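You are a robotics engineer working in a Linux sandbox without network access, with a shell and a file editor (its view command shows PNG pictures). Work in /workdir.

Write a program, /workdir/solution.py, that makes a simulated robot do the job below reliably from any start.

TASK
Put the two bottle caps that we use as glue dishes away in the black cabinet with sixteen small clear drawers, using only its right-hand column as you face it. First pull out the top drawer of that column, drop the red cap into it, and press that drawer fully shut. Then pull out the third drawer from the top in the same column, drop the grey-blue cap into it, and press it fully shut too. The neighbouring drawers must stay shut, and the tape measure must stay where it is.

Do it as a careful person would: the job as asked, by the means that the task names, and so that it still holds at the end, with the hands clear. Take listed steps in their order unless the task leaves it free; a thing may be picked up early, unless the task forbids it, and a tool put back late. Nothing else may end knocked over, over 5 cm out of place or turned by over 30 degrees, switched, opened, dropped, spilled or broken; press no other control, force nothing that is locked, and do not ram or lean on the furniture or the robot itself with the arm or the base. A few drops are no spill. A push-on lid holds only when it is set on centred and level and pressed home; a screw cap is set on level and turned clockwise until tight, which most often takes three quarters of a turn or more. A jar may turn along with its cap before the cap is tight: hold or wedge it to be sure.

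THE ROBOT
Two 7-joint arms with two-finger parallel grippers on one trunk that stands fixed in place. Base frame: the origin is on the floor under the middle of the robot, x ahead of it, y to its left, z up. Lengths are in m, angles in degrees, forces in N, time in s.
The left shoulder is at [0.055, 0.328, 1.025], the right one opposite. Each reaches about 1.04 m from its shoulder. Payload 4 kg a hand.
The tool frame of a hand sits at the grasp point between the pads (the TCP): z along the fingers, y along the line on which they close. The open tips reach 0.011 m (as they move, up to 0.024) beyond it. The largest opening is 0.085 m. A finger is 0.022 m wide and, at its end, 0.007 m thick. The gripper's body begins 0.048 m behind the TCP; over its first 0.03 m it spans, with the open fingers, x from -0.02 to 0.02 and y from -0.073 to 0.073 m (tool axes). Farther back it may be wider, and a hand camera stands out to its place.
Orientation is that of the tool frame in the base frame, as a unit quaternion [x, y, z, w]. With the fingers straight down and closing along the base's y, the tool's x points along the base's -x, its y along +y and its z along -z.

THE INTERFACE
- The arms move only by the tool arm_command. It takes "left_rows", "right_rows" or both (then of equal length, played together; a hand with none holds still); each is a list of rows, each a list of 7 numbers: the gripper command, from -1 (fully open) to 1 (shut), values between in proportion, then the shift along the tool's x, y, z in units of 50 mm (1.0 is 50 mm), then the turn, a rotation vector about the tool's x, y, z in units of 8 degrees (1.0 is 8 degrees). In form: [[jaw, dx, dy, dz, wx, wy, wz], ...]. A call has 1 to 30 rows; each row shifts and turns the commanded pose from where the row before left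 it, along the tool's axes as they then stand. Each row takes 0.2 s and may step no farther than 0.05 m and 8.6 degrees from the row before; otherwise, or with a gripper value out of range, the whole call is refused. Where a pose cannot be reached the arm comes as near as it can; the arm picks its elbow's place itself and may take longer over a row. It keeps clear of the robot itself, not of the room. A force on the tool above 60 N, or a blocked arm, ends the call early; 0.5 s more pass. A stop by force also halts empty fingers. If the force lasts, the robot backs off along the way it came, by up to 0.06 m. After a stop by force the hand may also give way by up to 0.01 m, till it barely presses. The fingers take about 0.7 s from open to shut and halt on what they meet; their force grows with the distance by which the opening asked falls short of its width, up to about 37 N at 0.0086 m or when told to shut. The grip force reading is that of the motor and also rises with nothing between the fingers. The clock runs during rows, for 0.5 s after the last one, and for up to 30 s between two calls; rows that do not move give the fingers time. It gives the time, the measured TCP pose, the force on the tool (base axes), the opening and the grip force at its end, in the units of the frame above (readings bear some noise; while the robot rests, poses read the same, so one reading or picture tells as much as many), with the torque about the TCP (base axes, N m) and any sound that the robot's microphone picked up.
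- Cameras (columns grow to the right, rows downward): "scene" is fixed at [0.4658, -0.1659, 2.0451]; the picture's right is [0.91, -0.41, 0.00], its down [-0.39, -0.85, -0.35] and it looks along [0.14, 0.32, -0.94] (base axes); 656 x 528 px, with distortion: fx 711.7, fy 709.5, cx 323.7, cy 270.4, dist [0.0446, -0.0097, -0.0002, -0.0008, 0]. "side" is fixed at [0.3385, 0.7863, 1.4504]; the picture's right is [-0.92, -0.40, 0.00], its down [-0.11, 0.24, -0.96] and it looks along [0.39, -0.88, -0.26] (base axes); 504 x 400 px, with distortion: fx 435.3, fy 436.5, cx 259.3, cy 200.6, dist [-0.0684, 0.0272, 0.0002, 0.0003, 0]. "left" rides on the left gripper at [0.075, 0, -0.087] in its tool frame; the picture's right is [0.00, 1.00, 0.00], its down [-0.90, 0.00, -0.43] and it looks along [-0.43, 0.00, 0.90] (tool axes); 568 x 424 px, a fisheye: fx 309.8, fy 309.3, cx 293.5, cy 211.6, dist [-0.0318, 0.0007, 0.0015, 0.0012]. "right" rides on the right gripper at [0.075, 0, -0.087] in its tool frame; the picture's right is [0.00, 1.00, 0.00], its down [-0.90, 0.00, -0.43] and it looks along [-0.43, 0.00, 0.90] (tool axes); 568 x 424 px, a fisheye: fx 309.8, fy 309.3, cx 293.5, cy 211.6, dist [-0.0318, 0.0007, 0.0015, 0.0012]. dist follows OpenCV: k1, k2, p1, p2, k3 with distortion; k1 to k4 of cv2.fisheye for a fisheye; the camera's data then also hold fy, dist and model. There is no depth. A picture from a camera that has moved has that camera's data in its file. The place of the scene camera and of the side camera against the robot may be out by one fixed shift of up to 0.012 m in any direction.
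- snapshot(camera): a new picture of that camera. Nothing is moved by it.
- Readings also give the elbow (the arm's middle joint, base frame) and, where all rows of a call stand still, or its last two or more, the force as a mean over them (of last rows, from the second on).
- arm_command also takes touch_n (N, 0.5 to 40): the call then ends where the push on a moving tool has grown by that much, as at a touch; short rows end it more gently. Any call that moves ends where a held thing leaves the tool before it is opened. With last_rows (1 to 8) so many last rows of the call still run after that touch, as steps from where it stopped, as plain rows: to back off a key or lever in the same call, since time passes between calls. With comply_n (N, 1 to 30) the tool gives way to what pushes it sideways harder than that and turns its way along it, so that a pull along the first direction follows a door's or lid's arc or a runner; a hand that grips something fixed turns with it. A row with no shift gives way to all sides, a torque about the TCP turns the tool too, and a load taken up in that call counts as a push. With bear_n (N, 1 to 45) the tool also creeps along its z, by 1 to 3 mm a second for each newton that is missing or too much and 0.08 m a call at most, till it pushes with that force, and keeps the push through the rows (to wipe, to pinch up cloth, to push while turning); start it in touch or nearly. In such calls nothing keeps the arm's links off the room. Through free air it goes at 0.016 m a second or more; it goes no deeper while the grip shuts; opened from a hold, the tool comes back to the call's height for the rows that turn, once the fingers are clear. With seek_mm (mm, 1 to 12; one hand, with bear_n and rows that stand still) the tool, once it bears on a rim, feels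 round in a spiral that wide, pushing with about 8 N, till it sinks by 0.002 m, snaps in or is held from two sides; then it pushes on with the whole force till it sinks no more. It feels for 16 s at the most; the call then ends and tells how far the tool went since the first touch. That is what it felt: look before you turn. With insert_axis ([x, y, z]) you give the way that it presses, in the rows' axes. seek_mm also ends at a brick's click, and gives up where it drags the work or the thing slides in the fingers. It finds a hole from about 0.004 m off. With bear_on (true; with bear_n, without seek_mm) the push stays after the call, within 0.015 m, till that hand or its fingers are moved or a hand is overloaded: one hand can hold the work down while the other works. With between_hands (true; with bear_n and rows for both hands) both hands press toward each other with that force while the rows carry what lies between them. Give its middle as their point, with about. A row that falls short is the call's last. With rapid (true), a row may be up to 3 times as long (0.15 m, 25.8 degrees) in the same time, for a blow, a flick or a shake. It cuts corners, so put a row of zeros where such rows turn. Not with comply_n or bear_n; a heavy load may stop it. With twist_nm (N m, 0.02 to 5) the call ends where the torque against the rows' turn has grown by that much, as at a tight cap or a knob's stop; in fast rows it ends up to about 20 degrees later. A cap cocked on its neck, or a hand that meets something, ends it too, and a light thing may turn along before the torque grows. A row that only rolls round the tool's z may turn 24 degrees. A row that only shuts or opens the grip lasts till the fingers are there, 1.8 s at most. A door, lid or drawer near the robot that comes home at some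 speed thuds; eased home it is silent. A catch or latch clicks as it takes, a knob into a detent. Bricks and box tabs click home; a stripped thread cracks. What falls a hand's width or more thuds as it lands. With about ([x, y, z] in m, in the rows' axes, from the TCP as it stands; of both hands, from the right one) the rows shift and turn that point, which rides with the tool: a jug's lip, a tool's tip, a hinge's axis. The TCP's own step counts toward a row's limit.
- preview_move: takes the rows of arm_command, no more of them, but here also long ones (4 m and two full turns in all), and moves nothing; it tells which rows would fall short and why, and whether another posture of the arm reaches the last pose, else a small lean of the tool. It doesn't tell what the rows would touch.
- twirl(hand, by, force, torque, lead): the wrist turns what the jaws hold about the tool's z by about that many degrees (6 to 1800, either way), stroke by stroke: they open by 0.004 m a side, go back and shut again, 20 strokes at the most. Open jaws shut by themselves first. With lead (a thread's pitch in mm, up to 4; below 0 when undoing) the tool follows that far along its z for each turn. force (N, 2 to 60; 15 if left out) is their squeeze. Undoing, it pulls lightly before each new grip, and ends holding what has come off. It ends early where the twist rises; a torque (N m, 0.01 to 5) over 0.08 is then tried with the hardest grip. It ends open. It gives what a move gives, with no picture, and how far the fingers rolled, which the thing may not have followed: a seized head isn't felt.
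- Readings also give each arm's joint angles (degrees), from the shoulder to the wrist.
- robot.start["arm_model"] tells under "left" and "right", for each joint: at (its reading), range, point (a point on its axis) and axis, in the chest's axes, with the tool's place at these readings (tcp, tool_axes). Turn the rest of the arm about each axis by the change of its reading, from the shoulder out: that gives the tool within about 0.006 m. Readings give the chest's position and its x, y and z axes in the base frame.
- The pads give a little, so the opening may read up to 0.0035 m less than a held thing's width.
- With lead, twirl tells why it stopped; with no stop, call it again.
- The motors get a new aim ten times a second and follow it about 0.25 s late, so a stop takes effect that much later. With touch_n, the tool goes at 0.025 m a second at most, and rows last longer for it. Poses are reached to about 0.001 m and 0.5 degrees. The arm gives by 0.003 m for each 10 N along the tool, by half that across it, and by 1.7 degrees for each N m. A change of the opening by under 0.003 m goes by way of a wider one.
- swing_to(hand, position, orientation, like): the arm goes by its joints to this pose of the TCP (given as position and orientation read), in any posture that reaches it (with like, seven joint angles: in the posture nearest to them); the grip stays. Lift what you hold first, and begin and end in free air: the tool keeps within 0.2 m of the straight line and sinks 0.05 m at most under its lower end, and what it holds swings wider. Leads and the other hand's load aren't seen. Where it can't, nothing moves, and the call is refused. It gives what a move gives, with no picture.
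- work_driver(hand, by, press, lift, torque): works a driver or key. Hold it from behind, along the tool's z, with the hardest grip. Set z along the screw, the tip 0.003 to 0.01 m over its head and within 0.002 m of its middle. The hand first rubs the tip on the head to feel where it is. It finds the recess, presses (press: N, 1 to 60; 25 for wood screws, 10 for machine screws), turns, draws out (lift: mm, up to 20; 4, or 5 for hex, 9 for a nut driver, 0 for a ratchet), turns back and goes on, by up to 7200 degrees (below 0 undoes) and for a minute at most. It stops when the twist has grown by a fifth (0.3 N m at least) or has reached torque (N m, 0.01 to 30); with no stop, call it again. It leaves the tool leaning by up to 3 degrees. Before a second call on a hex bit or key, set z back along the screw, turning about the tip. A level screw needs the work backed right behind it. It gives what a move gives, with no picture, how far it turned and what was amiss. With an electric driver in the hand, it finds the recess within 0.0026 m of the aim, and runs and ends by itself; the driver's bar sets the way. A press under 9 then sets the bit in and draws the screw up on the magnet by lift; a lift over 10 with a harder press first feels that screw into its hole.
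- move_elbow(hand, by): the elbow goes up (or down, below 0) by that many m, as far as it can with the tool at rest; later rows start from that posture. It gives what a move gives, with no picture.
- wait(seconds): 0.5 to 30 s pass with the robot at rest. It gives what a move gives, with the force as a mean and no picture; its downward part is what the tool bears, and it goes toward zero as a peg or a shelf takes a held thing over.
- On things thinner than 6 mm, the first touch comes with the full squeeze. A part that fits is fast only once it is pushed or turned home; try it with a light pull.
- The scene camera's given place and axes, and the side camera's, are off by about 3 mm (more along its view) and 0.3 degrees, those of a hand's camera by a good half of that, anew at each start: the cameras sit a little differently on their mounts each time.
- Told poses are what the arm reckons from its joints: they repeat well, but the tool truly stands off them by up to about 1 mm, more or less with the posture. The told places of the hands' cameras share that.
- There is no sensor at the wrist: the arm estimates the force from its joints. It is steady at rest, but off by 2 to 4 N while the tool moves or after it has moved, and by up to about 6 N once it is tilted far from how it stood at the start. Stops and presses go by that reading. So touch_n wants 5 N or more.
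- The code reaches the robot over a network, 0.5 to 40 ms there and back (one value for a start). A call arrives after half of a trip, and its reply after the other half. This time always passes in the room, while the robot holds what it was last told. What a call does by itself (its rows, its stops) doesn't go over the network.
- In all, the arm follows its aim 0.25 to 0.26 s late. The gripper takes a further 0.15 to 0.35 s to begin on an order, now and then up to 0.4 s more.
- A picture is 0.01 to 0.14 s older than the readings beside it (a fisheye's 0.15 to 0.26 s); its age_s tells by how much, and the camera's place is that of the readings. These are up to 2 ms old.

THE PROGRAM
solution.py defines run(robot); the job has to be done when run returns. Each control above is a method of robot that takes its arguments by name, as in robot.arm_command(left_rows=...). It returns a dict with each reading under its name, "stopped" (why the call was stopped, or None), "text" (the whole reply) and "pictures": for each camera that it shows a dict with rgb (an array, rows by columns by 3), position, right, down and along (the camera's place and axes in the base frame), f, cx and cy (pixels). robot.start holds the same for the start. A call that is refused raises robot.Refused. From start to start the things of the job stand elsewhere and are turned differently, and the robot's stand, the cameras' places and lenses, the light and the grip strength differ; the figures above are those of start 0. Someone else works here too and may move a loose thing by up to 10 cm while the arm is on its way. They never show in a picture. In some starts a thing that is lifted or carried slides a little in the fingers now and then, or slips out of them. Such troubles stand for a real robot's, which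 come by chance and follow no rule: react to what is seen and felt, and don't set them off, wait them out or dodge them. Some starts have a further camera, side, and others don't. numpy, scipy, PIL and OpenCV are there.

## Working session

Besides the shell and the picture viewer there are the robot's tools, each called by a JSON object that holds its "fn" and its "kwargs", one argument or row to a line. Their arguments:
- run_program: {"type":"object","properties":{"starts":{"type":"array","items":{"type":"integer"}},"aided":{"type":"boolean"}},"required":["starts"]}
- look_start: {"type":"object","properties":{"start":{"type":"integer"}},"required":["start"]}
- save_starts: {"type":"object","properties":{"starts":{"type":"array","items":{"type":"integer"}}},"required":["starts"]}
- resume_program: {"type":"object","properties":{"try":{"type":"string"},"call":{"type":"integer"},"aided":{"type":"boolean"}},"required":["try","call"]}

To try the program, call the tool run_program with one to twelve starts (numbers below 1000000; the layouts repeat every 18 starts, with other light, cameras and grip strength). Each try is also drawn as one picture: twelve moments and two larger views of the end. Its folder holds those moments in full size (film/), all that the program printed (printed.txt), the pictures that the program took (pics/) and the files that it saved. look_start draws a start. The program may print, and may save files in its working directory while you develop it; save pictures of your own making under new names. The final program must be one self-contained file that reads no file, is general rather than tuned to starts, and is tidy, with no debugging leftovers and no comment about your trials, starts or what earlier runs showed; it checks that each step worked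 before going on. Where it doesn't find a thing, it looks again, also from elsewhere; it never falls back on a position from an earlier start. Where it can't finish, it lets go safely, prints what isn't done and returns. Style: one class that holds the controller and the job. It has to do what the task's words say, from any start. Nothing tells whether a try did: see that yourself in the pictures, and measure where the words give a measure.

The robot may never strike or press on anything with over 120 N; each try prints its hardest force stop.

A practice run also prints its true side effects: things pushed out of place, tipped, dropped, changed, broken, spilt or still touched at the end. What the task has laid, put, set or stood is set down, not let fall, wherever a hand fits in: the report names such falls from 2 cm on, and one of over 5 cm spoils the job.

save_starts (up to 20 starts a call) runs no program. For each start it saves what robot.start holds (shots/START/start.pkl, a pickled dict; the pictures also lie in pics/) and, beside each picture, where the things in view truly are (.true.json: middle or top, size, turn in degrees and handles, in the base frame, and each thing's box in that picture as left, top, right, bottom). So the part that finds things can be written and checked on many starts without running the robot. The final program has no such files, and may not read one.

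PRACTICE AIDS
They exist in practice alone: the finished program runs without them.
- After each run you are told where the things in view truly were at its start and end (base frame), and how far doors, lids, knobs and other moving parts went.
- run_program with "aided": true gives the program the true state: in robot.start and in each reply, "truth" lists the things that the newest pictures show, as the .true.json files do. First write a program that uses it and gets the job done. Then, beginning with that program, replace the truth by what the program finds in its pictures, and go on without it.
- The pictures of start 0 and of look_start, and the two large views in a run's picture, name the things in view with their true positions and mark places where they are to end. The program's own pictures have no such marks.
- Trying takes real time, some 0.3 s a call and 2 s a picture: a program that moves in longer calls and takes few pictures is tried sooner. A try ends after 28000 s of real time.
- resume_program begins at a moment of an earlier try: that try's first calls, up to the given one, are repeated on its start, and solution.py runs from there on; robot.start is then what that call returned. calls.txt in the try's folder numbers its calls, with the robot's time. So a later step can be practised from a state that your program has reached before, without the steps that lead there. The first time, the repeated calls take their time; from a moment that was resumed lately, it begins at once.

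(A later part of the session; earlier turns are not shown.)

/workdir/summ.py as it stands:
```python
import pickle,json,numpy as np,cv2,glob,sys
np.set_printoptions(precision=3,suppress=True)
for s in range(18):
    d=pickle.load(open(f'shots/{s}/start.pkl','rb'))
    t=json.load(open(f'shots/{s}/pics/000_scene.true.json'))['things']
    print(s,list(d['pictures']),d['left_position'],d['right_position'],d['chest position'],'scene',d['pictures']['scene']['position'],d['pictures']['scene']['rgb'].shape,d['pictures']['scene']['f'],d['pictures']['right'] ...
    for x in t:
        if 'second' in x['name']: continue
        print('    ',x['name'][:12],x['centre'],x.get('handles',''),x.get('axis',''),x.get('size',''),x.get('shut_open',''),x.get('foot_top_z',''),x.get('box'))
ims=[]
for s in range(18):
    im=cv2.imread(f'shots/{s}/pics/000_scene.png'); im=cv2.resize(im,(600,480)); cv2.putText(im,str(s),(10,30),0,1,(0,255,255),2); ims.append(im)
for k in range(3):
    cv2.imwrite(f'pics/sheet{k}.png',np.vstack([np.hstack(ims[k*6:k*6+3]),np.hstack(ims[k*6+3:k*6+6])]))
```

```bash
cd /workdir; cat shots/1/pics/000_scene.true.json; echo; sed -i "s/x\['centre'\]/x.get('centre',x)/" summ.py; python3 summ.py
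```

```text
{"time_s": 0.0, "things": [{"name": "top right small parts cabinet drawer", "centre": [0.652, 0.175, 1.128], "handles": [[0.569, 0.175, 1.143]], "moves": "slides", "axis": [-1.0, 0.0, 0.0], "now": 0.0, "shut_open": [0.0, 0.125], "box": [434, 169, 476, 241]}, {"name": "bottle cap", "centre": [0.456, -0.083, 0.886], "size": [0.031, 0.03, 0.012], "yaw": -108.0, "tilt": 0, "foot_top_z": [0.88, 0.892], "box": [410, 414, 431, 435]}, {"name": "top right small parts cabinet drawer inside", "top": [0.654, 0.175, 1.111], "size": [0.083, 0.145], "yaw": -90.0}, {"name": "third right small parts cabinet drawer", "centre": [0.652, 0.175, 0.982], "handles": [[0.569, 0.175, 0.997]], "moves": "slides", "axis": [-1.0, 0.0, 0.0], "now": 0.0, "shut_open": [0.0, 0.125], "box": [419, 197, 454, 257]}, {"name": "bottle cap", "centre": [0.341, -0.021, 0.886], "size": [0.031, 0.03, 0.012], "yaw": 78.0, "tilt": 0, "foot_top_z": [0.88, 0.892], "box": [324, 406, 345, 427]}, {"name": "third right small parts cabinet drawer inside", "top": [0.654, 0.175, 0.965], "size": [0.083, 0.145], "yaw": -90.0}, {"name": "second right small parts cabinet drawer", "centre": [0.652, 0.175, 1.055], "handles": [[0.569, 0.175, 1.07]], "moves": "slides", "axis": [-1.0, 0.0, 0.0], "now": 0.0, "shut_open": [0.0, 0.125], "box": [426, 183, 464, 250]}, {"name": "top second small parts cabinet drawer", "centre": [0.652, 0.369, 1.128], "handles": [[0.569, 0.369, 1.143]], "moves": "slides", "axis": [-1.0, 0.0, 0.0], "now": 0.0, "shut_open": [0.0, 0.125], "box": [370, 24, 409, 104]}, {"name": "top third small parts cabinet drawer", "centre": [0.652, 0.272, 1.128], "handles": [[0.569, 0.272, 1.143]], "moves": "slides", "axis": [-1.0, 0.0, 0.0], "now": 0.0, "shut_open": [0.0, 0.125], "box": [402, 96, 442, 172]}, {"name":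 "second second small parts cabinet drawer", "centre": [0.652, 0.369, 1.055], "handles": [[0.569, 0.369, 1.07]], "moves": "slides", "axis": [-1.0, 0.0, 0.0], "now": 0.0, "shut_open": [0.0, 0.125], "box": [366, 52, 402, 122]}, {"name": "second third small parts cabinet drawer", "centre": [0.652, 0.272, 1.055], "handles": [[0.569, 0.272, 1.07]], "moves": "slides", "axis": [-1.0, 0.0, 0.0], "now": 0.0, "shut_open": [0.0, 0.125], "box": [395, 117, 432, 185]}, {"name": "top left small parts cabinet drawer", "centre": [0.652, 0.466, 1.128], "handles": [[0.569, 0.466, 1.143]], "moves": "slides", "axis": [-1.0, 0.0, 0.0], "now": 0.0, "shut_open": [0.0, 0.125], "box": [349, 0, 377, 36]}, {"name": "second left small parts cabinet drawer", "centre": [0.652, 0.466, 1.055], "handles": [[0.569, 0.466, 1.07]], "moves": "slides", "axis": [-1.0, 0.0, 0.0], "now": 0.0, "shut_open": [0.0, 0.125], "box": [338, 0, 372, 60]}, {"name": "third second small parts cabinet drawer", "centre": [0.652, 0.369, 0.982], "handles": [[0.569, 0.369, 0.997]], "moves": "slides", "axis": [-1.0, 0.0, 0.0], "now": 0.0, "shut_open": [0.0, 0.125], "box": [364, 73, 396, 138]}, {"name": "third third small parts cabinet drawer", "centre": [0.652, 0.272, 0.982], "handles": [[0.569, 0.272, 0.997]], "moves": "slides", "axis": [-1.0, 0.0, 0.0], "now": 0.0, "shut_open": [0.0, 0.125], "box": [390, 135, 424, 197]}, {"name": "third left small parts cabinet drawer", "centre": [0.652, 0.466, 0.982], "handles": [[0.569, 0.466, 0.997]], "moves": "slides", "axis": [-1.0, 0.0, 0.0], "now": 0.0, "shut_open": [0.0, 0.125], "box": [337, 14, 368, 80]}]}
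0 ['scene', 'right', 'left', 'side'] [0.3733, 0.3354, 1.1292] [0.3735, -0.3359, 1.1291] [0.0, 0.0, 1.0249] scene [ 0.466 -0.166  2.045] (528, 656, 3) 711.7 fisheye 309.8 (424, 568, 3)
     top right sm [0.902, 0.125, 1.128] [[0.819, 0.125, 1.143]] [-1.0, 0.0, 0.0]  [0.0, 0.125]  [459, 186, 500, 253]
     bottle cap [0.69, -0.113, 0.886]   [0.031, 0.03, 0.012]  [0.88, 0.892] [432, 431, 451, 451]
     third right  [0.902, 0.125, 0.982] [[0.819, 0.125, 0.997]] [-1.0, 0.0, 0.0]  [0.0, 0.125]  [443, 229, 478, 287]
     bottle cap [0.651, -0.005, 0.886]   [0.031, 0.03, 0.012]  [0.88, 0.892] [380, 380, 399, 400]
1 ['scene', 'right', 'left', 'side'] [0.3738, 0.3352, 1.1295] [0.3739, -0.335, 1.1296] [0.0002, -0.0001, 1.0249] scene [0.358 0.063 1.989] (528, 656, 3) 711.7 fisheye 309.8 (424, 568, 3)
     top right sm [0.652, 0.175, 1.128] [[0.569, 0.175, 1.143]] [-1.0, 0.0, 0.0]  [0.0, 0.125]  [434, 169, 476, 241]
     bottle cap [0.456, -0.083, 0.886]   [0.031, 0.03, 0.012]  [0.88, 0.892] [410, 414, 431, 435]
     top right sm {'name': 'top right small parts cabinet drawer inside', 'top': [0.654, 0.175, 1.111], 'size': [0.083, 0.145], 'yaw': -90.0}   [0.083, 0.145]   None
     third right  [0.652, 0.175, 0.982] [[0.569, 0.175, 0.997]] [-1.0, 0.0, 0.0]  [0.0, 0.125]  [419, 197, 454, 257]
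     bottle cap [0.341, -0.021, 0.886]   [0.031, 0.03, 0.012]  [0.88, 0.892] [324, 406, 345, 427]
     third right  {'name': 'third right small parts cabinet drawer inside', 'top': [0.654, 0.175, 0.965], 'size': [0.083, 0.145], 'yaw': -90.0}   [0.083, 0.145]   None
     top third sm [0.652, 0.272, 1.128] [[0.569, 0.272, 1.143]] [-1.0, 0.0, 0.0]  [0.0, 0.125]  [402, 96, 442, 172]
     top left sma [0.652, 0.466, 1.128] [[0.569, 0.466, 1.143]] [-1.0, 0.0, 0.0]  [0.0, 0.125]  [349, 0, 377, 36]
     third third  [0.652, 0.272, 0.982] [[0.569, 0.272, 0.997]] [-1.0, 0.0, 0.0]  [0.0, 0.125]  [390, 135, 424, 197]
     third left s [0.652, 0.466, 0.982] [[0.569, 0.466, 0.997]] [-1.0, 0.0, 0.0]  [0.0, 0.125]  [337, 14, 368, 80]
2 ['scene', 'right', 'left', 'side'] [0.3739, 0.3353, 1.1297] [0.3736, -0.3354, 1.129] [-0.0001, -0.0, 1.0248] scene [ 0.376 -0.152  2.012] (528, 656, 3) 635.4 fisheye 309.8 (424, 568, 3)
     top right sm [0.852, 0.175, 1.128] [[0.769, 0.175, 1.143]] [-1.0, 0.0, 0.0]  [0.0, 0.125]  [400, 188, 441, 244]
     bottle cap [0.538, -0.08, 0.886]   [0.031, 0.03, 0.012]  [0.88, 0.892] [370, 455, 388, 474]
     third right  [0.852, 0.175, 0.982] [[0.769, 0.175, 0.997]] [-1.0, 0.0, 0.0]  [0.0, 0.125]  [392, 234, 426, 281]
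     bottle cap [0.567, 0.021, 0.886]   [0.031, 0.03, 0.012]  [0.88, 0.892] [350, 398, 366, 416]
3 ['scene', 'right', 'left', 'side'] [0.3735, 0.3349, 1.1298] [0.3737, -0.3353, 1.1294] [-0.0001, 0.0, 1.0247] scene [ 0.226 -0.095  1.94 ] (528, 656, 3) 622.7 fisheye 309.8 (424, 568, 3)
     top right sm [0.702, 0.125, 1.128] [[0.619, 0.125, 1.143]] [-1.0, 0.0, 0.0]  [0.0, 0.125]  [336, 203, 389, 251]
     bottle cap [0.514, -0.134, 0.886]   [0.031, 0.03, 0.012]  [0.88, 0.892] [434, 419, 453, 439]
     top right sm {'name': 'top right small parts cabinet drawer inside', 'top': [0.704, 0.125, 1.111], 'size': [0.083, 0.145], 'yaw': -90.0}   [0.083, 0.145]   None
     third right  [0.702, 0.125, 0.982] [[0.619, 0.125, 0.997]] [-1.0, 0.0, 0.0]  [0.0, 0.125]  [335, 249, 380, 290]
     bottle cap [0.407, -0.092, 0.886]   [0.031, 0.03, 0.012]  [0.88, 0.892] [378, 459, 397, 479]
     top left sma [0.702, 0.416, 1.128] [[0.619, 0.416, 1.143]] [-1.0, 0.0, 0.0]  [0.0, 0.125]  [183, 112, 231, 160]
     top third sm [0.702, 0.222, 1.128] [[0.619, 0.222, 1.143]] [-1.0, 0.0, 0.0]  [0.0, 0.125]  [283, 170, 332, 219]
     third left s [0.702, 0.416, 0.982] [[0.619, 0.416, 0.997]] [-1.0, 0.0, 0.0]  [0.0, 0.125]  [201, 167, 243, 206]
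     third third  [0.702, 0.222, 0.982] [[0.619, 0.222, 0.997]] [-1.0, 0.0, 0.0]  [0.0, 0.125]  [288, 220, 331, 261]
4 ['scene', 'right', 'left', 'side'] [0.3739, 0.3356, 1.1299] [0.374, -0.3354, 1.1291] [0.0002, -0.0001, 1.0248] scene [0.41  0.151 2.   ] (528, 656, 3) 711.7 fisheye 309.8 (424, 568, 3)
     top right sm [0.752, 0.075, 1.128] [[0.669, 0.075, 1.143]] [-1.0, 0.0, 0.0]  [0.0, 0.125]  [187, 188, 245, 247]
     bottle cap [0.55, -0.242, 0.886]   [0.031, 0.03, 0.012]  [0.88, 0.892] [426, 170, 445, 190]
     top right sm {'name': 'top right small parts cabinet drawer inside', 'top': [0.754, 0.075, 1.111], 'size': [0.083, 0.145], 'yaw': -90.0}   [0.083, 0.145]   None
     third right  [0.752, 0.075, 0.982] [[0.669, 0.075, 0.997]] [-1.0, 0.0, 0.0]  [0.0, 0.125]  [208, 220, 256, 269]
     bottle cap [0.489, -0.082, 0.886]   [0.031, 0.03, 0.012]  [0.88, 0.892] [385, 264, 405, 284]
     top left sma [0.752, 0.366, 1.128] [[0.669, 0.366, 1.143]] [-1.0, 0.0, 0.0]  [0.0, 0.125]  [3, 356, 76, 412]
     third left s [0.752, 0.366, 0.982] [[0.669, 0.366, 0.997]] [-1.0, 0.0, 0.0]  [0.0, 0.125]  [54, 364, 111, 412]
     top third sm [0.752, 0.172, 1.128] [[0.669, 0.172, 1.143]] [-1.0, 0.0, 0.0]  [0.0, 0.125]  [129, 242, 191, 300]
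     dust mask [0.567, 0.59, 0.832]   [0.122, 0.116, 0.063]  [0.8, 0.863] [15, 498, 102, 543]
     third third  [0.752, 0.172, 0.982] [[0.669, 0.172, 0.997]] [-1.0, 0.0, 0.0]  [0.0, 0.125]  [158, 267, 209, 315]
5 ['scene', 'right', 'left', 'side'] [0.3739, 0.3352, 1.1296] [0.3736, -0.3352, 1.1294] [0.0, -0.0, 1.0248] scene [0.291 0.232 1.943] (528, 656, 3) 711.7 fisheye 309.8 (424, 568, 3)
     top right sm [0.652, 0.175, 1.128] [[0.569, 0.175, 1.143]] [-1.0, 0.0, 0.0]  [0.0, 0.125]  [167, 200, 234, 259]
     bottle cap [0.469, -0.002, 0.886]   [0.031, 0.03, 0.012]  [0.88, 0.892] [354, 252, 374, 272]
     top right sm {'name': 'top right small parts cabinet drawer inside', 'top': [0.654, 0.175, 1.111], 'size': [0.083, 0.145], 'yaw': -90.0}   [0.083, 0.145]   None
     third right  [0.652, 0.175, 0.982] [[0.569, 0.175, 0.997]] [-1.0, 0.0, 0.0]  [0.0, 0.125]  [190, 237, 246, 285]
     bottle cap [0.43, 0.056, 0.886]   [0.031, 0.03, 0.012]  [0.88, 0.892] [342, 294, 362, 315]
     third right  {'name': 'third right small parts cabinet drawer inside', 'top': [0.654, 0.175, 0.965], 'size': [0.083, 0.145], 'yaw': -90.0}   [0.083, 0.145]   None
     top third sm [0.652, 0.272, 1.128] [[0.569, 0.272, 1.143]] [-1.0, 0.0, 0.0]  [0.0, 0.125]  [97, 251, 171, 309]
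     top left sma [0.652, 0.466, 1.128] [[0.569, 0.466, 1.143]] [-1.0, 0.0, 0.0]  [0.0, 0.125]  [-15, 360, 36, 413]
     third third  [0.652, 0.272, 0.982] [[0.569, 0.272, 0.997]] [-1.0, 0.0, 0.0]  [0.0, 0.125]  [132, 281, 192, 329]
     third left s [0.652, 0.466, 0.982] [[0.569, 0.466, 0.997]] [-1.0, 0.0, 0.0]  [0.0, 0.125]  [8, 374, 78, 423]
6 ['scene', 'right', 'left', 'side'] [0.3738, 0.3355, 1.1292] [0.3736, -0.3352, 1.1293] [0.0001, -0.0002, 1.0247] scene [ 0.463 -0.031  1.998] (528, 656, 3) 711.7 fisheye 309.8 (424, 568, 3)
     top right sm [0.702, 0.025, 1.128] [[0.619, 0.025, 1.143]] [-1.0, 0.0, 0.0]  [0.0, 0.125]  [331, 416, 406, 434]
     bottle cap [0.45, -0.132, 0.886]   [0.031, 0.03, 0.012]  [0.88, 0.892] [248, 273, 268, 293]
     third right  [0.702, 0.025, 0.982] [[0.619, 0.025, 0.997]] [-1.0, 0.0, 0.0]  [0.0, 0.125]  [329, 397, 393, 411]
     bottle cap [0.382, -0.101, 0.886]   [0.031, 0.03, 0.012]  [0.88, 0.892] [268, 229, 288, 249]
     top left sma [0.702, 0.316, 1.128] [[0.619, 0.316, 1.143]] [-1.0, 0.0, 0.0]  [0.0, 0.125]  [567, 416, 653, 435]
     third left s [0.702, 0.316, 0.982] [[0.619, 0.316, 0.997]] [-1.0, 0.0, 0.0]  [0.0, 0.125]  [532, 398, 602, 412]
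     dust mask [0.517, 0.54, 0.832]   [0.122, 0.116, 0.063]  [0.8, 0.863] [619, 287, 662, 362]
     top third sm [0.702, 0.122, 1.128] [[0.619, 0.122, 1.143]] [-1.0, 0.0, 0.0]  [0.0, 0.125]  [409, 416, 489, 434]
     bottom left  [0.702, 0.316, 0.909] [[0.619, 0.316, 0.924]] [-1.0, 0.0, 0.0]  [0.0, 0.125]  [517, 390, 584, 404]
7 ['scene', 'right', 'left', 'side'] [0.3734, 0.3359, 1.1296] [0.3738, -0.3353, 1.1293] [-0.0002, 0.0002, 1.0247] scene [ 0.148 -0.003  1.931] (528, 656, 3) 631.7 fisheye 309.8 (424, 568, 3)
     top right sm [0.652, 0.175, 1.128] [[0.569, 0.175, 1.143]] [-1.0, 0.0, 0.0]  [0.0, 0.125]  [288, 207, 348, 246]
     bottle cap [0.517, -0.01, 0.886]   [0.031, 0.03, 0.012]  [0.88, 0.892] [396, 352, 414, 370]
     top right sm {'name': 'top right small parts cabinet drawer inside', 'top': [0.654, 0.175, 1.111], 'size': [0.083, 0.145], 'yaw': -90.0}   [0.083, 0.145]   None
     third right  [0.652, 0.175, 0.982] [[0.569, 0.175, 0.997]] [-1.0, 0.0, 0.0]  [0.0, 0.125]  [293, 255, 344, 286]
     bottle cap [0.395, 0.074, 0.886]   [0.031, 0.03, 0.012]  [0.88, 0.892] [326, 400, 345, 420]
     third right  {'name': 'third right small parts cabinet drawer inside', 'top': [0.654, 0.175, 0.965], 'size': [0.083, 0.145], 'yaw': -90.0}   [0.083, 0.145]   None
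     top third sm [0.652, 0.272, 1.128] [[0.569, 0.272, 1.143]] [-1.0, 0.0, 0.0]  [0.0, 0.125]  [227, 187, 286, 225]
     top left sma [0.652, 0.466, 1.128] [[0.569, 0.466, 1.143]] [-1.0, 0.0, 0.0]  [0.0, 0.125]  [108, 148, 169, 188]
     third third  [0.652, 0.272, 0.982] [[0.569, 0.272, 0.997]] [-1.0, 0.0, 0.0]  [0.0, 0.125]  [240, 237, 291, 269]
     third left s [0.652, 0.466, 0.982] [[0.569, 0.466, 0.997]] [-1.0, 0.0, 0.0]  [0.0, 0.125]  [136, 202, 188, 234]
8 ['scene', 'right', 'left', 'side'] [0.3733, 0.3356, 1.1293] [0.3732, -0.3353, 1.1291] [-0.0001, 0.0001, 1.0248] scene [0.493 0.093 2.015] (528, 656, 3) 546.8 fisheye 309.8 (424, 568, 3)
     top right sm [0.752, 0.175, 1.128] [[0.669, 0.175, 1.143]] [-1.0, 0.0, 0.0]  [0.0, 0.125]  [222, 397, 251, 455]
     bottle cap [0.492, -0.098, 0.886]   [0.031, 0.03, 0.012]  [0.88, 0.892] [285, 241, 300, 256]
     top right sm {'name': 'top right small parts cabinet drawer inside', 'top': [0.754, 0.175, 1.111], 'size': [0.083, 0.145], 'yaw': -90.0}   [0.083, 0.145]   None
     third right  [0.752, 0.175, 0.982] [[0.669, 0.175, 0.997]] [-1.0, 0.0, 0.0]  [0.0, 0.125]  [237, 389, 262, 437]
     bottle cap [0.424, -0.015, 0.886]   [0.031, 0.03, 0.012]  [0.88, 0.892] [330, 265, 345, 280]
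     third right  {'name': 'third right small parts cabinet drawer inside', 'top': [0.754, 0.175, 0.965], 'size': [0.083, 0.145], 'yaw': -90.0}   [0.083, 0.145]   None
     top third sm [0.752, 0.272, 1.128] [[0.669, 0.272, 1.143]] [-1.0, 0.0, 0.0]  [0.0, 0.125]  [244, 455, 274, 518]
     top left sma [0.752, 0.466, 1.128] [[0.669, 0.466, 1.143]] [-1.0, 0.0, 0.0]  [0.0, 0.125]  None
     third third  [0.752, 0.272, 0.982] [[0.669, 0.272, 0.997]] [-1.0, 0.0, 0.0]  [0.0, 0.125]  [257, 438, 282, 490]
     third left s [0.752, 0.466, 0.982] [[0.669, 0.466, 0.997]] [-1.0, 0.0, 0.0]  [0.0, 0.125]  None
9 ['scene', 'right', 'left', 'side'] [0.3738, 0.3347, 1.1295] [0.3734, -0.3353, 1.1292] [0.0002, -0.0002, 1.0246] scene [0.488 0.03  2.018] (528, 656, 3) 677.9 fisheye 309.8 (424, 568, 3)
     top right sm [0.752, 0.075, 1.128] [[0.669, 0.075, 1.143]] [-1.0, 0.0, 0.0]  [0.0, 0.125]  [332, 371, 400, 388]
     bottle cap [0.523, -0.159, 0.886]   [0.031, 0.03, 0.012]  [0.88, 0.892] [210, 252, 229, 270]
     top right sm {'name': 'top right small parts cabinet drawer inside', 'top': [0.754, 0.075, 1.111], 'size': [0.083, 0.145], 'yaw': -90.0}   [0.083, 0.145]   None
     third right  [0.752, 0.075, 0.982] [[0.669, 0.075, 0.997]] [-1.0, 0.0, 0.0]  [0.0, 0.125]  [332, 353, 390, 366]
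     bottle cap [0.525, -0.027, 0.886]   [0.031, 0.03, 0.012]  [0.88, 0.892] [289, 252, 307, 271]
     top left sma [0.752, 0.366, 1.128] [[0.669, 0.366, 1.143]] [-1.0, 0.0, 0.0]  [0.0, 0.125]  [548, 372, 630, 389]
     third left s [0.752, 0.366, 0.982] [[0.669, 0.366, 0.997]] [-1.0, 0.0, 0.0]  [0.0, 0.125]  [519, 353, 585, 367]
     top third sm [0.752, 0.172, 1.128] [[0.669, 0.172, 1.143]] [-1.0, 0.0, 0.0]  [0.0, 0.125]  [403, 371, 476, 388]
     dust mask [0.567, 0.59, 0.832]   [0.122, 0.116, 0.063]  [0.8, 0.863] [604, 249, 662, 322]
     third third  [0.752, 0.172, 0.982] [[0.669, 0.172, 0.997]] [-1.0, 0.0, 0.0]  [0.0, 0.125]  [394, 353, 455, 366]
10 ['scene', 'right', 'left', 'side'] [0.3737, 0.335, 1.1295] [0.3737, -0.3363, 1.1291] [0.0002, 0.0, 1.0247] scene [0.438 0.134 1.973] (528, 656, 3) 628.2 fisheye 309.8 (424, 568, 3)
     top right sm [0.652, 0.125, 1.128] [[0.569, 0.125, 1.143]] [-1.0, 0.0, 0.0]  [0.0, 0.125]  [205, 426, 247, 489]
     bottle cap [0.465, -0.026, 0.886]   [0.031, 0.03, 0.012]  [0.88, 0.892] [252, 321, 270, 339]
     top right sm {'name': 'top right small parts cabinet drawer inside', 'top': [0.654, 0.125, 1.111], 'size': [0.083, 0.145], 'yaw': -90.0}   [0.083, 0.145]   None
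     third right  [0.652, 0.125, 0.982] [[0.569, 0.125, 0.997]] [-1.0, 0.0, 0.0]  [0.0, 0.125]  [224, 422, 259, 475]
     bottle cap [0.371, 0.003, 0.886]   [0.031, 0.03, 0.012]  [0.88, 0.892] [307, 307, 325, 325]
     third right  {'name': 'third right small parts cabinet drawer inside', 'top': [0.654, 0.125, 0.965], 'size': [0.083, 0.145], 'yaw': -90.0}   [0.083, 0.145]   None
     top left sma [0.652, 0.416, 1.128] [[0.569, 0.416, 1.143]] [-1.0, 0.0, 0.0]  [0.0, 0.125]  None
     top third sm [0.652, 0.222, 1.128] [[0.569, 0.222, 1.143]] [-1.0, 0.0, 0.0]  [0.0, 0.125]  [243, 491, 286, 541]
     third left s [0.652, 0.416, 0.982] [[0.569, 0.416, 0.997]] [-1.0, 0.0, 0.0]  [0.0, 0.125]  None
     third third  [0.652, 0.222, 0.982] [[0.569, 0.222, 0.997]] [-1.0, 0.0, 0.0]  [0.0, 0.125]  [256, 477, 292, 534]
11 ['scene', 'right', 'left', 'side'] [0.3747, 0.3348, 1.1292] [0.3738, -0.3351, 1.1294] [0.0, 0.0001, 1.0248] scene [ 0.496 -0.079  2.015] (528, 656, 3) 711.7 fisheye 309.8 (424, 568, 3)
     top right sm [0.702, 0.225, 1.128] [[0.619, 0.225, 1.143]] [-1.0, 0.0, 0.0]  [0.0, 0.125]  [463, 215, 490, 286]
     bottle cap [0.44, -0.079, 0.886]   [0.031, 0.03, 0.012]  [0.88, 0.892] [276, 440, 296, 461]
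     top right sm {'name': 'top right small parts cabinet drawer inside', 'top': [0.704, 0.225, 1.111], 'size': [0.083, 0.145], 'yaw': -90.0}   [0.083, 0.145]   None
     third right  [0.702, 0.225, 0.982] [[0.619, 0.225, 0.997]] [-1.0, 0.0, 0.0]  [0.0, 0.125]  [445, 250, 466, 308]
     bottle cap [0.464, -0.016, 0.886]   [0.031, 0.03, 0.012]  [0.88, 0.892] [301, 404, 321, 424]
     third right  {'name': 'third right small parts cabinet drawer inside', 'top': [0.704, 0.225, 0.965], 'size': [0.083, 0.145], 'yaw': -90.0}   [0.083, 0.145]   None
     top third sm [0.702, 0.322, 1.128] [[0.619, 0.322, 1.143]] [-1.0, 0.0, 0.0]  [0.0, 0.125]  [478, 146, 504, 219]
     third third  [0.702, 0.322, 0.982] [[0.619, 0.322, 0.997]] [-1.0, 0.0, 0.0]  [0.0, 0.125]  [457, 189, 479, 250]
     top left sma [0.702, 0.516, 1.128] [[0.619, 0.516, 1.143]] [-1.0, 0.0, 0.0]  [0.0, 0.125]  [505, 19, 531, 92]
     bottom third [0.702, 0.322, 0.909] [[0.619, 0.322, 0.924]] [-1.0, 0.0, 0.0]  [0.0, 0.125]  [449, 206, 469, 261]
12 ['scene', 'right', 'left', 'side'] [0.3741, 0.3353, 1.1295] [0.3736, -0.335, 1.1295] [0.0, -0.0001, 1.0249] scene [ 0.446 -0.077  1.994] (528, 656, 3) 711.7 fisheye 309.8 (424, 568, 3)
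     top right sm [0.652, 0.175, 1.128] [[0.569, 0.175, 1.143]] [-1.0, 0.0, 0.0]  [0.0, 0.125]  [460, 240, 487, 314]
     bottle cap [0.361, -0.006, 0.886]   [0.031, 0.03, 0.012]  [0.88, 0.892] [273, 384, 293, 403]
     top right sm {'name': 'top right small parts cabinet drawer inside', 'top': [0.654, 0.175, 1.111], 'size': [0.083, 0.145], 'yaw': -90.0}   [0.083, 0.145]   None
     third right  [0.652, 0.175, 0.982] [[0.569, 0.175, 0.997]] [-1.0, 0.0, 0.0]  [0.0, 0.125]  [442, 270, 464, 331]
     bottle cap [0.413, 0.055, 0.886]   [0.031, 0.03, 0.012]  [0.88, 0.892] [315, 352, 335, 373]
     third right  {'name': 'third right small parts cabinet drawer inside', 'top': [0.654, 0.175, 0.965], 'size': [0.083, 0.145], 'yaw': -90.0}   [0.083, 0.145]   None
     top third sm [0.652, 0.272, 1.128] [[0.569, 0.272, 1.143]] [-1.0, 0.0, 0.0]  [0.0, 0.125]  [475, 168, 502, 242]
     top left sma [0.652, 0.466, 1.128] [[0.569, 0.466, 1.143]] [-1.0, 0.0, 0.0]  [0.0, 0.125]  [503, 33, 528, 109]
     third third  [0.652, 0.272, 0.982] [[0.569, 0.272, 0.997]] [-1.0, 0.0, 0.0]  [0.0, 0.125]  [454, 207, 477, 270]
     third left s [0.652, 0.466, 0.982] [[0.569, 0.466, 0.997]] [-1.0, 0.0, 0.0]  [0.0, 0.125]  [479, 91, 500, 152]
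13 ['scene', 'right', 'left', 'side'] [0.3736, 0.3354, 1.1291] [0.374, -0.3357, 1.1289] [-0.0001, 0.0, 1.0249] scene [ 0.369 -0.028  2.015] (528, 656, 3) 711.7 fisheye 309.8 (424, 568, 3)
     top right sm [0.602, 0.225, 1.128] [[0.519, 0.225, 1.143]] [-1.0, 0.0, 0.0]  [0.0, 0.125]  [444, 170, 460, 244]
     bottle cap [0.449, -0.023, 0.886]   [0.031, 0.03, 0.012]  [0.88, 0.892] [367, 393, 387, 413]
     third right  [0.602, 0.225, 0.982] [[0.519, 0.225, 0.997]] [-1.0, 0.0, 0.0]  [0.0, 0.125]  [427, 203, 441, 266]
     bottle cap [0.268, 0.073, 0.886]   [0.031, 0.03, 0.012]  [0.88, 0.892] [255, 329, 274, 348]
     third right  {'name': 'third right small parts cabinet drawer inside', 'top': [0.604, 0.225, 0.965], 'size': [0.083, 0.145], 'yaw': -90.0}   [0.083, 0.145]   None
     top third sm [0.602, 0.322, 1.128] [[0.519, 0.322, 1.143]] [-1.0, 0.0, 0.0]  [0.0, 0.125]  [443, 96, 460, 173]
     third third  [0.602, 0.322, 0.982] [[0.519, 0.322, 0.997]] [-1.0, 0.0, 0.0]  [0.0, 0.125]  [427, 142, 441, 204]
     top left sma [0.602, 0.516, 1.128] [[0.519, 0.516, 1.143]] [-1.0, 0.0, 0.0]  [0.0, 0.125]  [443, 0, 459, 39]
     bottom third [0.602, 0.322, 0.909] [[0.519, 0.322, 0.924]] [-1.0, 0.0, 0.0]  [0.0, 0.125]  [422, 160, 434, 216]
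     third left s [0.602, 0.516, 0.982] [[0.519, 0.516, 0.997]] [-1.0, 0.0, 0.0]  [0.0, 0.125]  [428, 19, 441, 86]
14 ['scene', 'right', 'left', 'side'] [0.3741, 0.3348, 1.1291] [0.3742, -0.3355, 1.1291] [-0.0002, -0.0001, 1.0247] scene [0.644 0.155 2.056] (528, 656, 3) 711.7 fisheye 309.8 (424, 568, 3)
     top right sm [0.852, 0.075, 1.128] [[0.769, 0.075, 1.143]] [-1.0, 0.0, 0.0]  [0.0, 0.125]  [187, 398, 255, 435]
     bottle cap [0.663, -0.157, 0.886]   [0.031, 0.03, 0.012]  [0.88, 0.892] [128, 275, 149, 293]
     third right  [0.852, 0.075, 0.982] [[0.769, 0.075, 0.997]] [-1.0, 0.0, 0.0]  [0.0, 0.125]  [206, 391, 264, 421]
     bottle cap [0.566, -0.095, 0.886]   [0.031, 0.03, 0.012]  [0.88, 0.892] [186, 234, 206, 253]
15 ['scene', 'right', 'left', 'side'] [0.3736, 0.3345, 1.1296] [0.3737, -0.3353, 1.1294] [-0.0001, -0.0001, 1.0249] scene [0.269 0.091 1.956] (528, 656, 3) 642.2 fisheye 309.8 (424, 568, 3)
     top right sm [0.702, 0.125, 1.128] [[0.619, 0.125, 1.143]] [-1.0, 0.0, 0.0]  [0.0, 0.125]  [114, 210, 182, 259]
     bottle cap [0.512, -0.176, 0.886]   [0.031, 0.03, 0.012]  [0.88, 0.892] [361, 234, 378, 252]
     top right sm {'name': 'top right small parts cabinet drawer inside', 'top': [0.704, 0.125, 1.111], 'size': [0.083, 0.145], 'yaw': -90.0}   [0.083, 0.145]   None
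     third right  [0.702, 0.125, 0.982] [[0.619, 0.125, 0.997]] [-1.0, 0.0, 0.0]  [0.0, 0.125]  [145, 245, 201, 285]
     bottle cap [0.419, -0.095, 0.886]   [0.031, 0.03, 0.012]  [0.88, 0.892] [353, 302, 371, 321]
     top left sma [0.702, 0.416, 1.128] [[0.619, 0.416, 1.143]] [-1.0, 0.0, 0.0]  [0.0, 0.125]  None
     top third sm [0.702, 0.222, 1.128] [[0.619, 0.222, 1.143]] [-1.0, 0.0, 0.0]  [0.0, 0.125]  [46, 250, 121, 298]
     third left s [0.702, 0.416, 0.982] [[0.619, 0.416, 0.997]] [-1.0, 0.0, 0.0]  [0.0, 0.125]  [-16, 351, 38, 392]
     third third  [0.702, 0.222, 0.982] [[0.619, 0.222, 0.997]] [-1.0, 0.0, 0.0]  [0.0, 0.125]  [88, 279, 148, 319]
16 ['scene', 'right', 'left', 'side'] [0.3743, 0.3351, 1.1299] [0.3739, -0.3357, 1.1293] [0.0001, 0.0, 1.0249] scene [0.441 0.142 2.032] (528, 656, 3) 711.7 fisheye 309.8 (424, 568, 3)
     top right sm [0.852, 0.175, 1.128] [[0.769, 0.175, 1.143]] [-1.0, 0.0, 0.0]  [0.0, 0.125]  [221, 174, 290, 200]
     bottle cap [0.517, -0.004, 0.886]   [0.031, 0.03, 0.012]  [0.88, 0.892] [393, 366, 412, 386]
     third right  [0.852, 0.175, 0.982] [[0.769, 0.175, 0.997]] [-1.0, 0.0, 0.0]  [0.0, 0.125]  [235, 209, 294, 231]
     bottle cap [0.531, 0.09, 0.886]   [0.031, 0.03, 0.012]  [0.88, 0.892] [334, 367, 352, 386]
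17 ['scene', 'right', 'left', 'side'] [0.3734, 0.335, 1.1293] [0.3742, -0.3349, 1.1297] [0.0, 0.0, 1.0248] scene [ 0.53  -0.271  1.953] (528, 656, 3) 711.7 fisheye 309.8 (424, 568, 3)
     top right sm [0.652, 0.175, 1.128] [[0.569, 0.175, 1.143]] [-1.0, 0.0, 0.0]  [0.0, 0.125]  [445, 257, 470, 321]
     bottle cap [0.39, -0.031, 0.886]   [0.031, 0.03, 0.012]  [0.88, 0.892] [271, 434, 292, 455]
     top right sm {'name': 'top right small parts cabinet drawer inside', 'top': [0.654, 0.175, 1.111], 'size': [0.083, 0.145], 'yaw': -90.0}   [0.083, 0.145]   None
     third right  [0.652, 0.175, 0.982] [[0.569, 0.175, 0.997]] [-1.0, 0.0, 0.0]  [0.0, 0.125]  [430, 307, 451, 361]
     bottle cap [0.313, 0.104, 0.886]   [0.031, 0.03, 0.012]  [0.88, 0.892] [254, 341, 274, 361]
     third right  {'name': 'third right small parts cabinet drawer inside', 'top': [0.654, 0.175, 0.965], 'size': [0.083, 0.145], 'yaw': -90.0}   [0.083, 0.145]   None
     top third sm [0.652, 0.272, 1.128] [[0.569, 0.272, 1.143]] [-1.0, 0.0, 0.0]  [0.0, 0.125]  [462, 198, 485, 263]
     top left sma [0.652, 0.466, 1.128] [[0.569, 0.466, 1.143]] [-1.0, 0.0, 0.0]  [0.0, 0.125]  [490, 94, 512, 152]
     third third  [0.652, 0.272, 0.982] [[0.569, 0.272, 0.997]] [-1.0, 0.0, 0.0]  [0.0, 0.125]  [445, 257, 464, 308]
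     third left s [0.652, 0.466, 0.982] [[0.569, 0.466, 0.997]] [-1.0, 0.0, 0.0]  [0.0, 0.125]  [472, 155, 491, 204]
```

View /workdir/pics/sheet0.png

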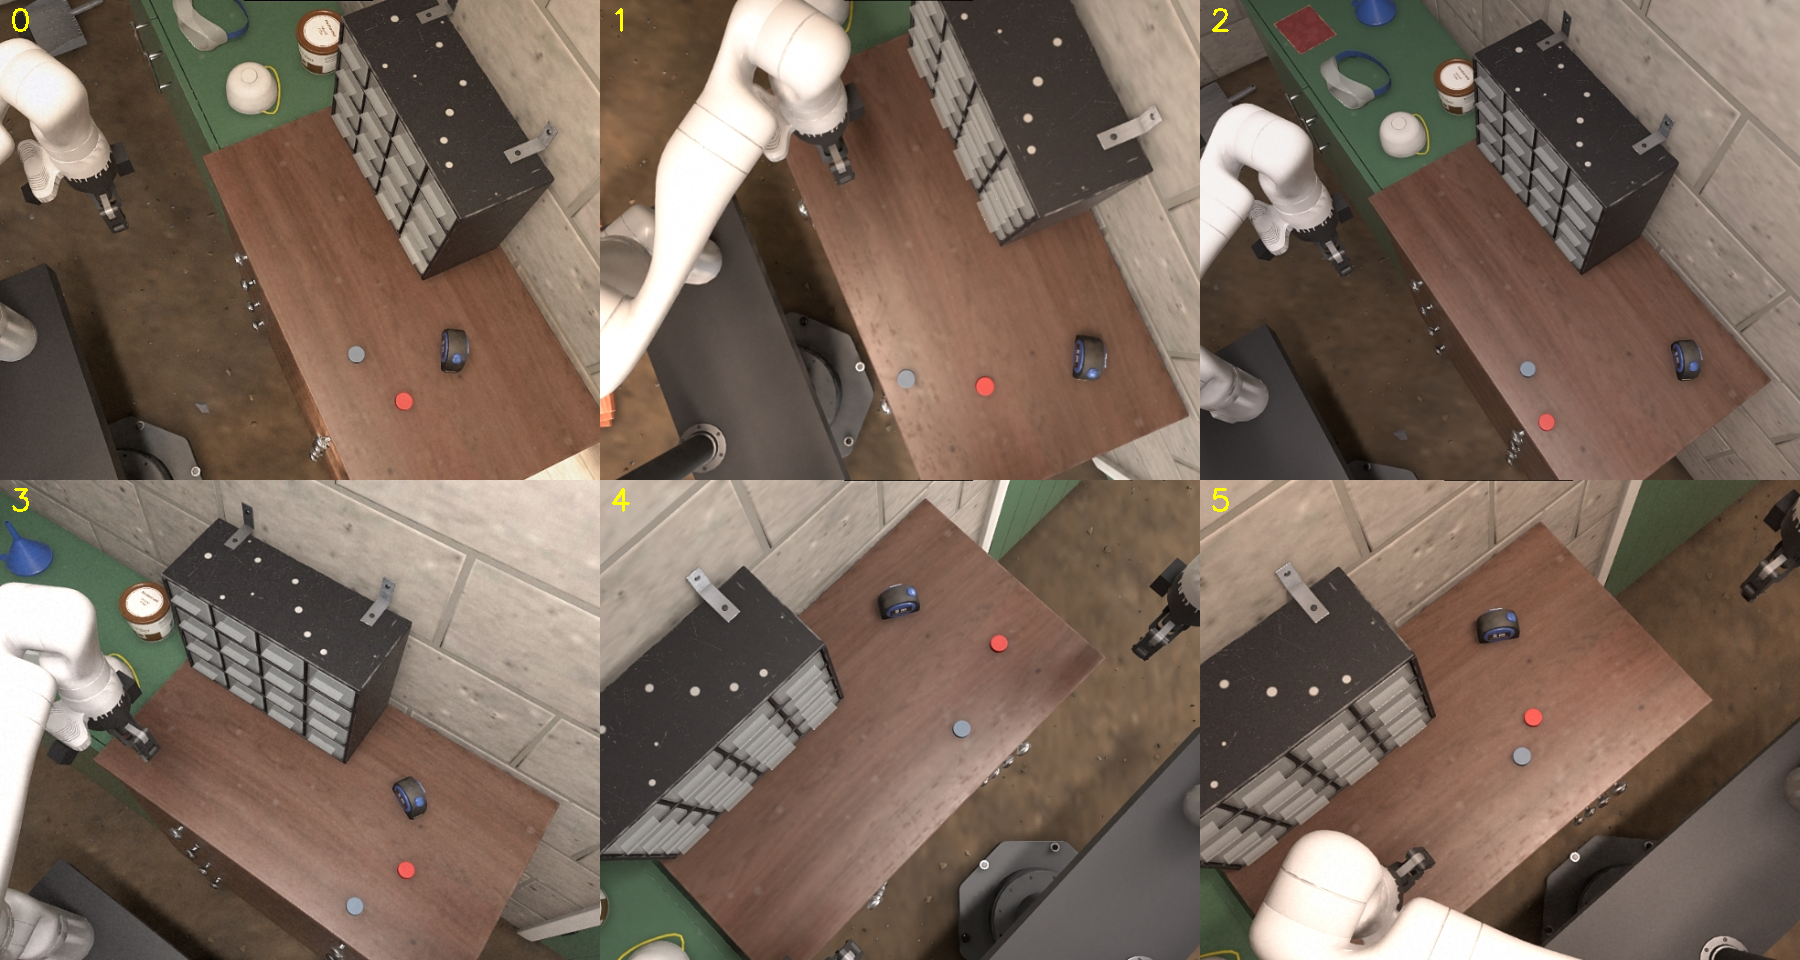

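View /workdir/pics/sheet1.png

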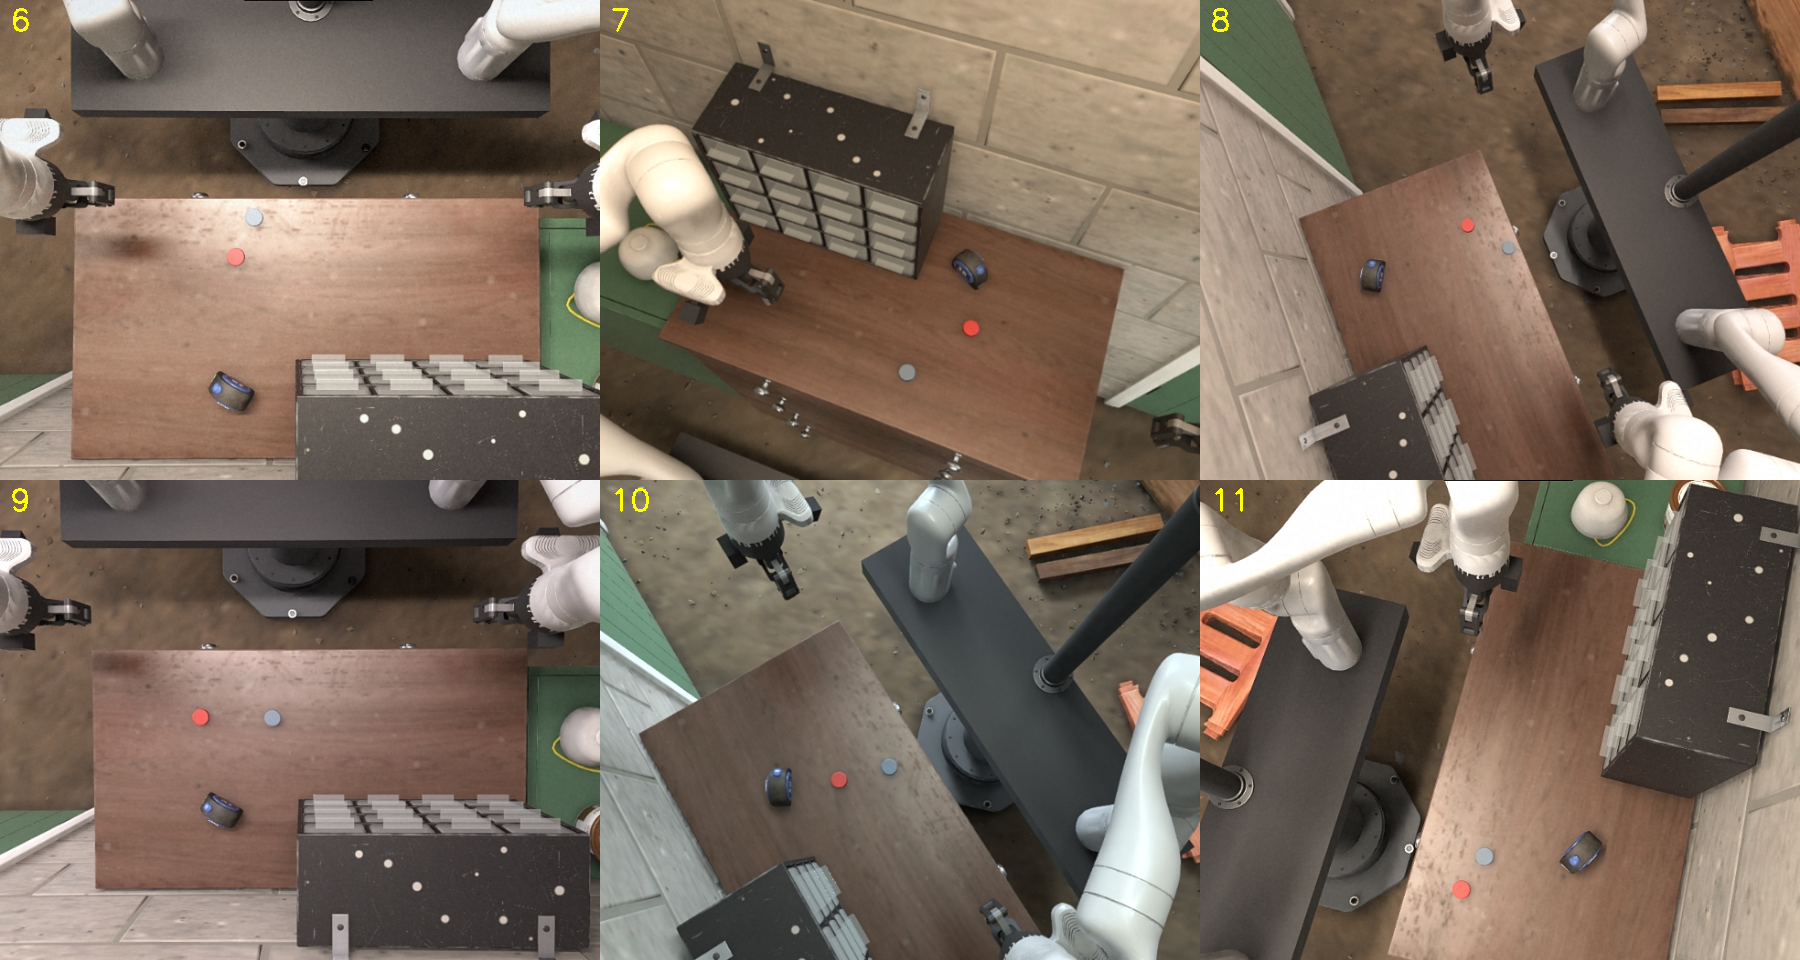

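View /workdir/pics/sheet2.png

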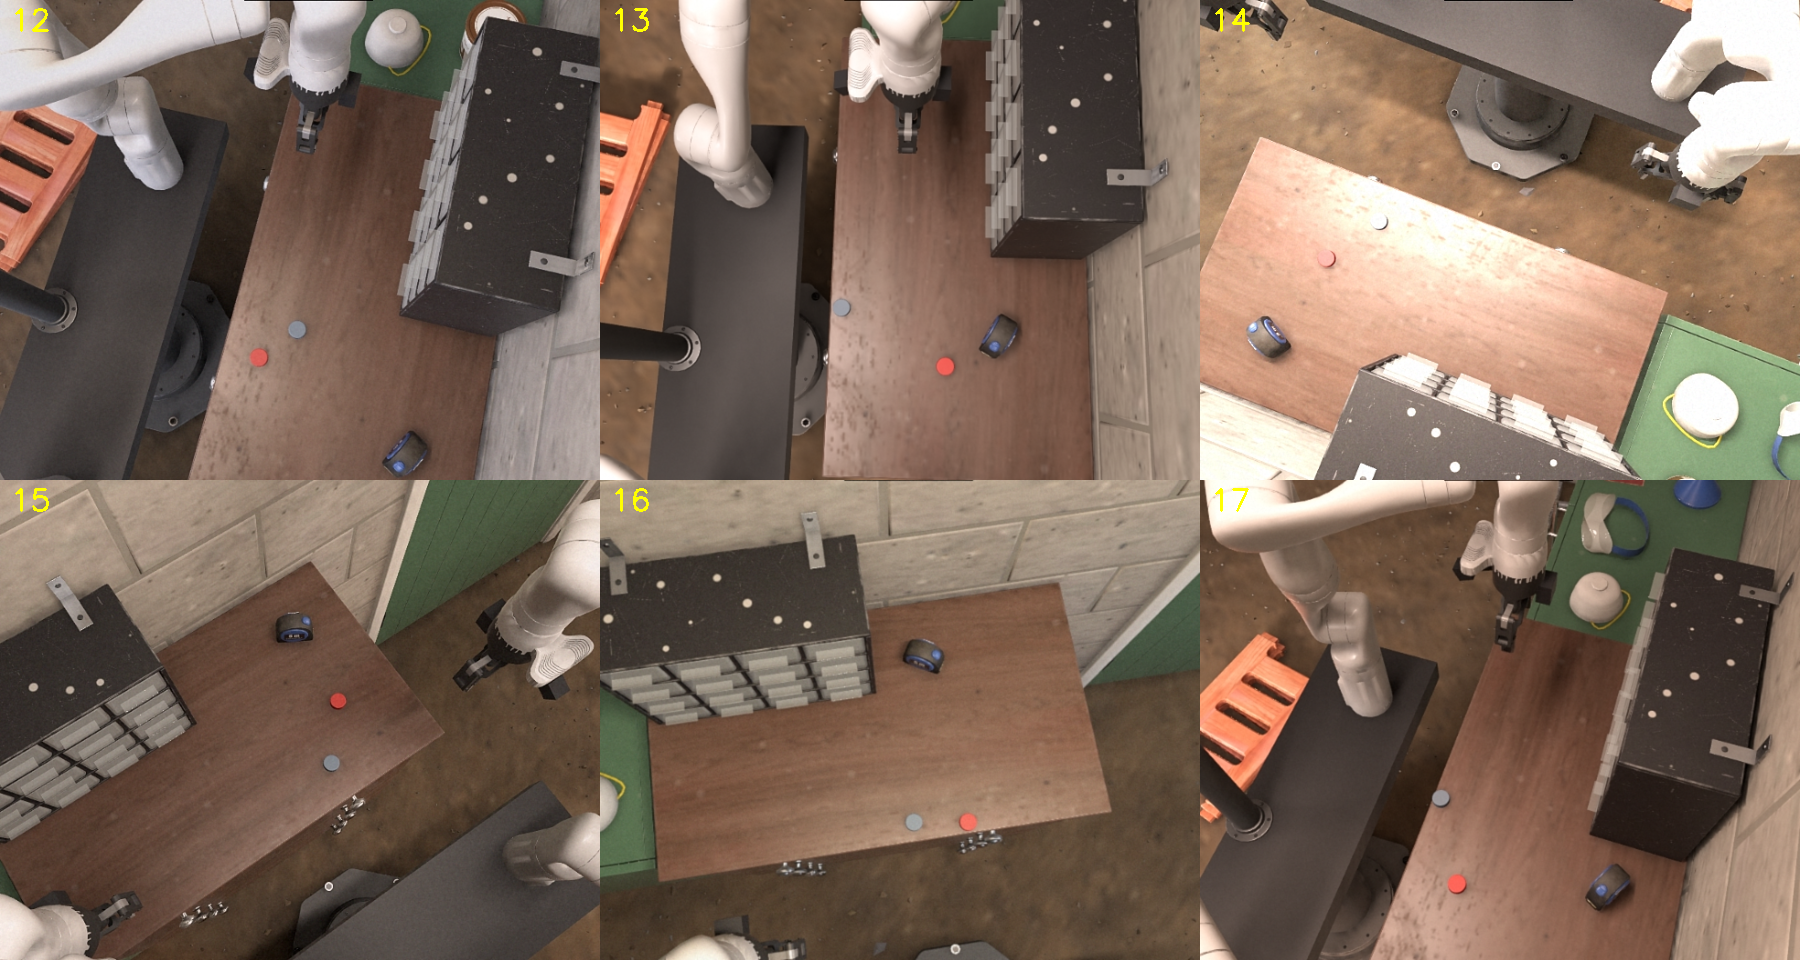

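```bash
cd /workdir; python3 -c "
import cv2,numpy as np
ims=[]
for s in range(18):
    im=cv2.imread(f'shots/{s}/pics/000_side.png'); im=cv2.resize(im,(378,300)); cv2.putText(im,str(s),(10,30),0,1,(0,255,255),2); ims.append(im)
ims+= [ims[0]*0]*2
cv2.imwrite('pics/side.png',np.vstack([np.hstack(ims[k*5:k*5+5]) for k in range(4)]))
a=cv2.imread('shots/3/pics/000_scene.png')[130:330,250:450]; b=cv2.imread('shots/13/pics/000_scene.png')[100:300,380:580]
cv2.imwrite('pics/z.png',cv2.resize(np.hstack([a,b]),None,fx=4,fy=4,interpolation=cv2.INTER_CUBIC))
"
```

```text
(no output)
```

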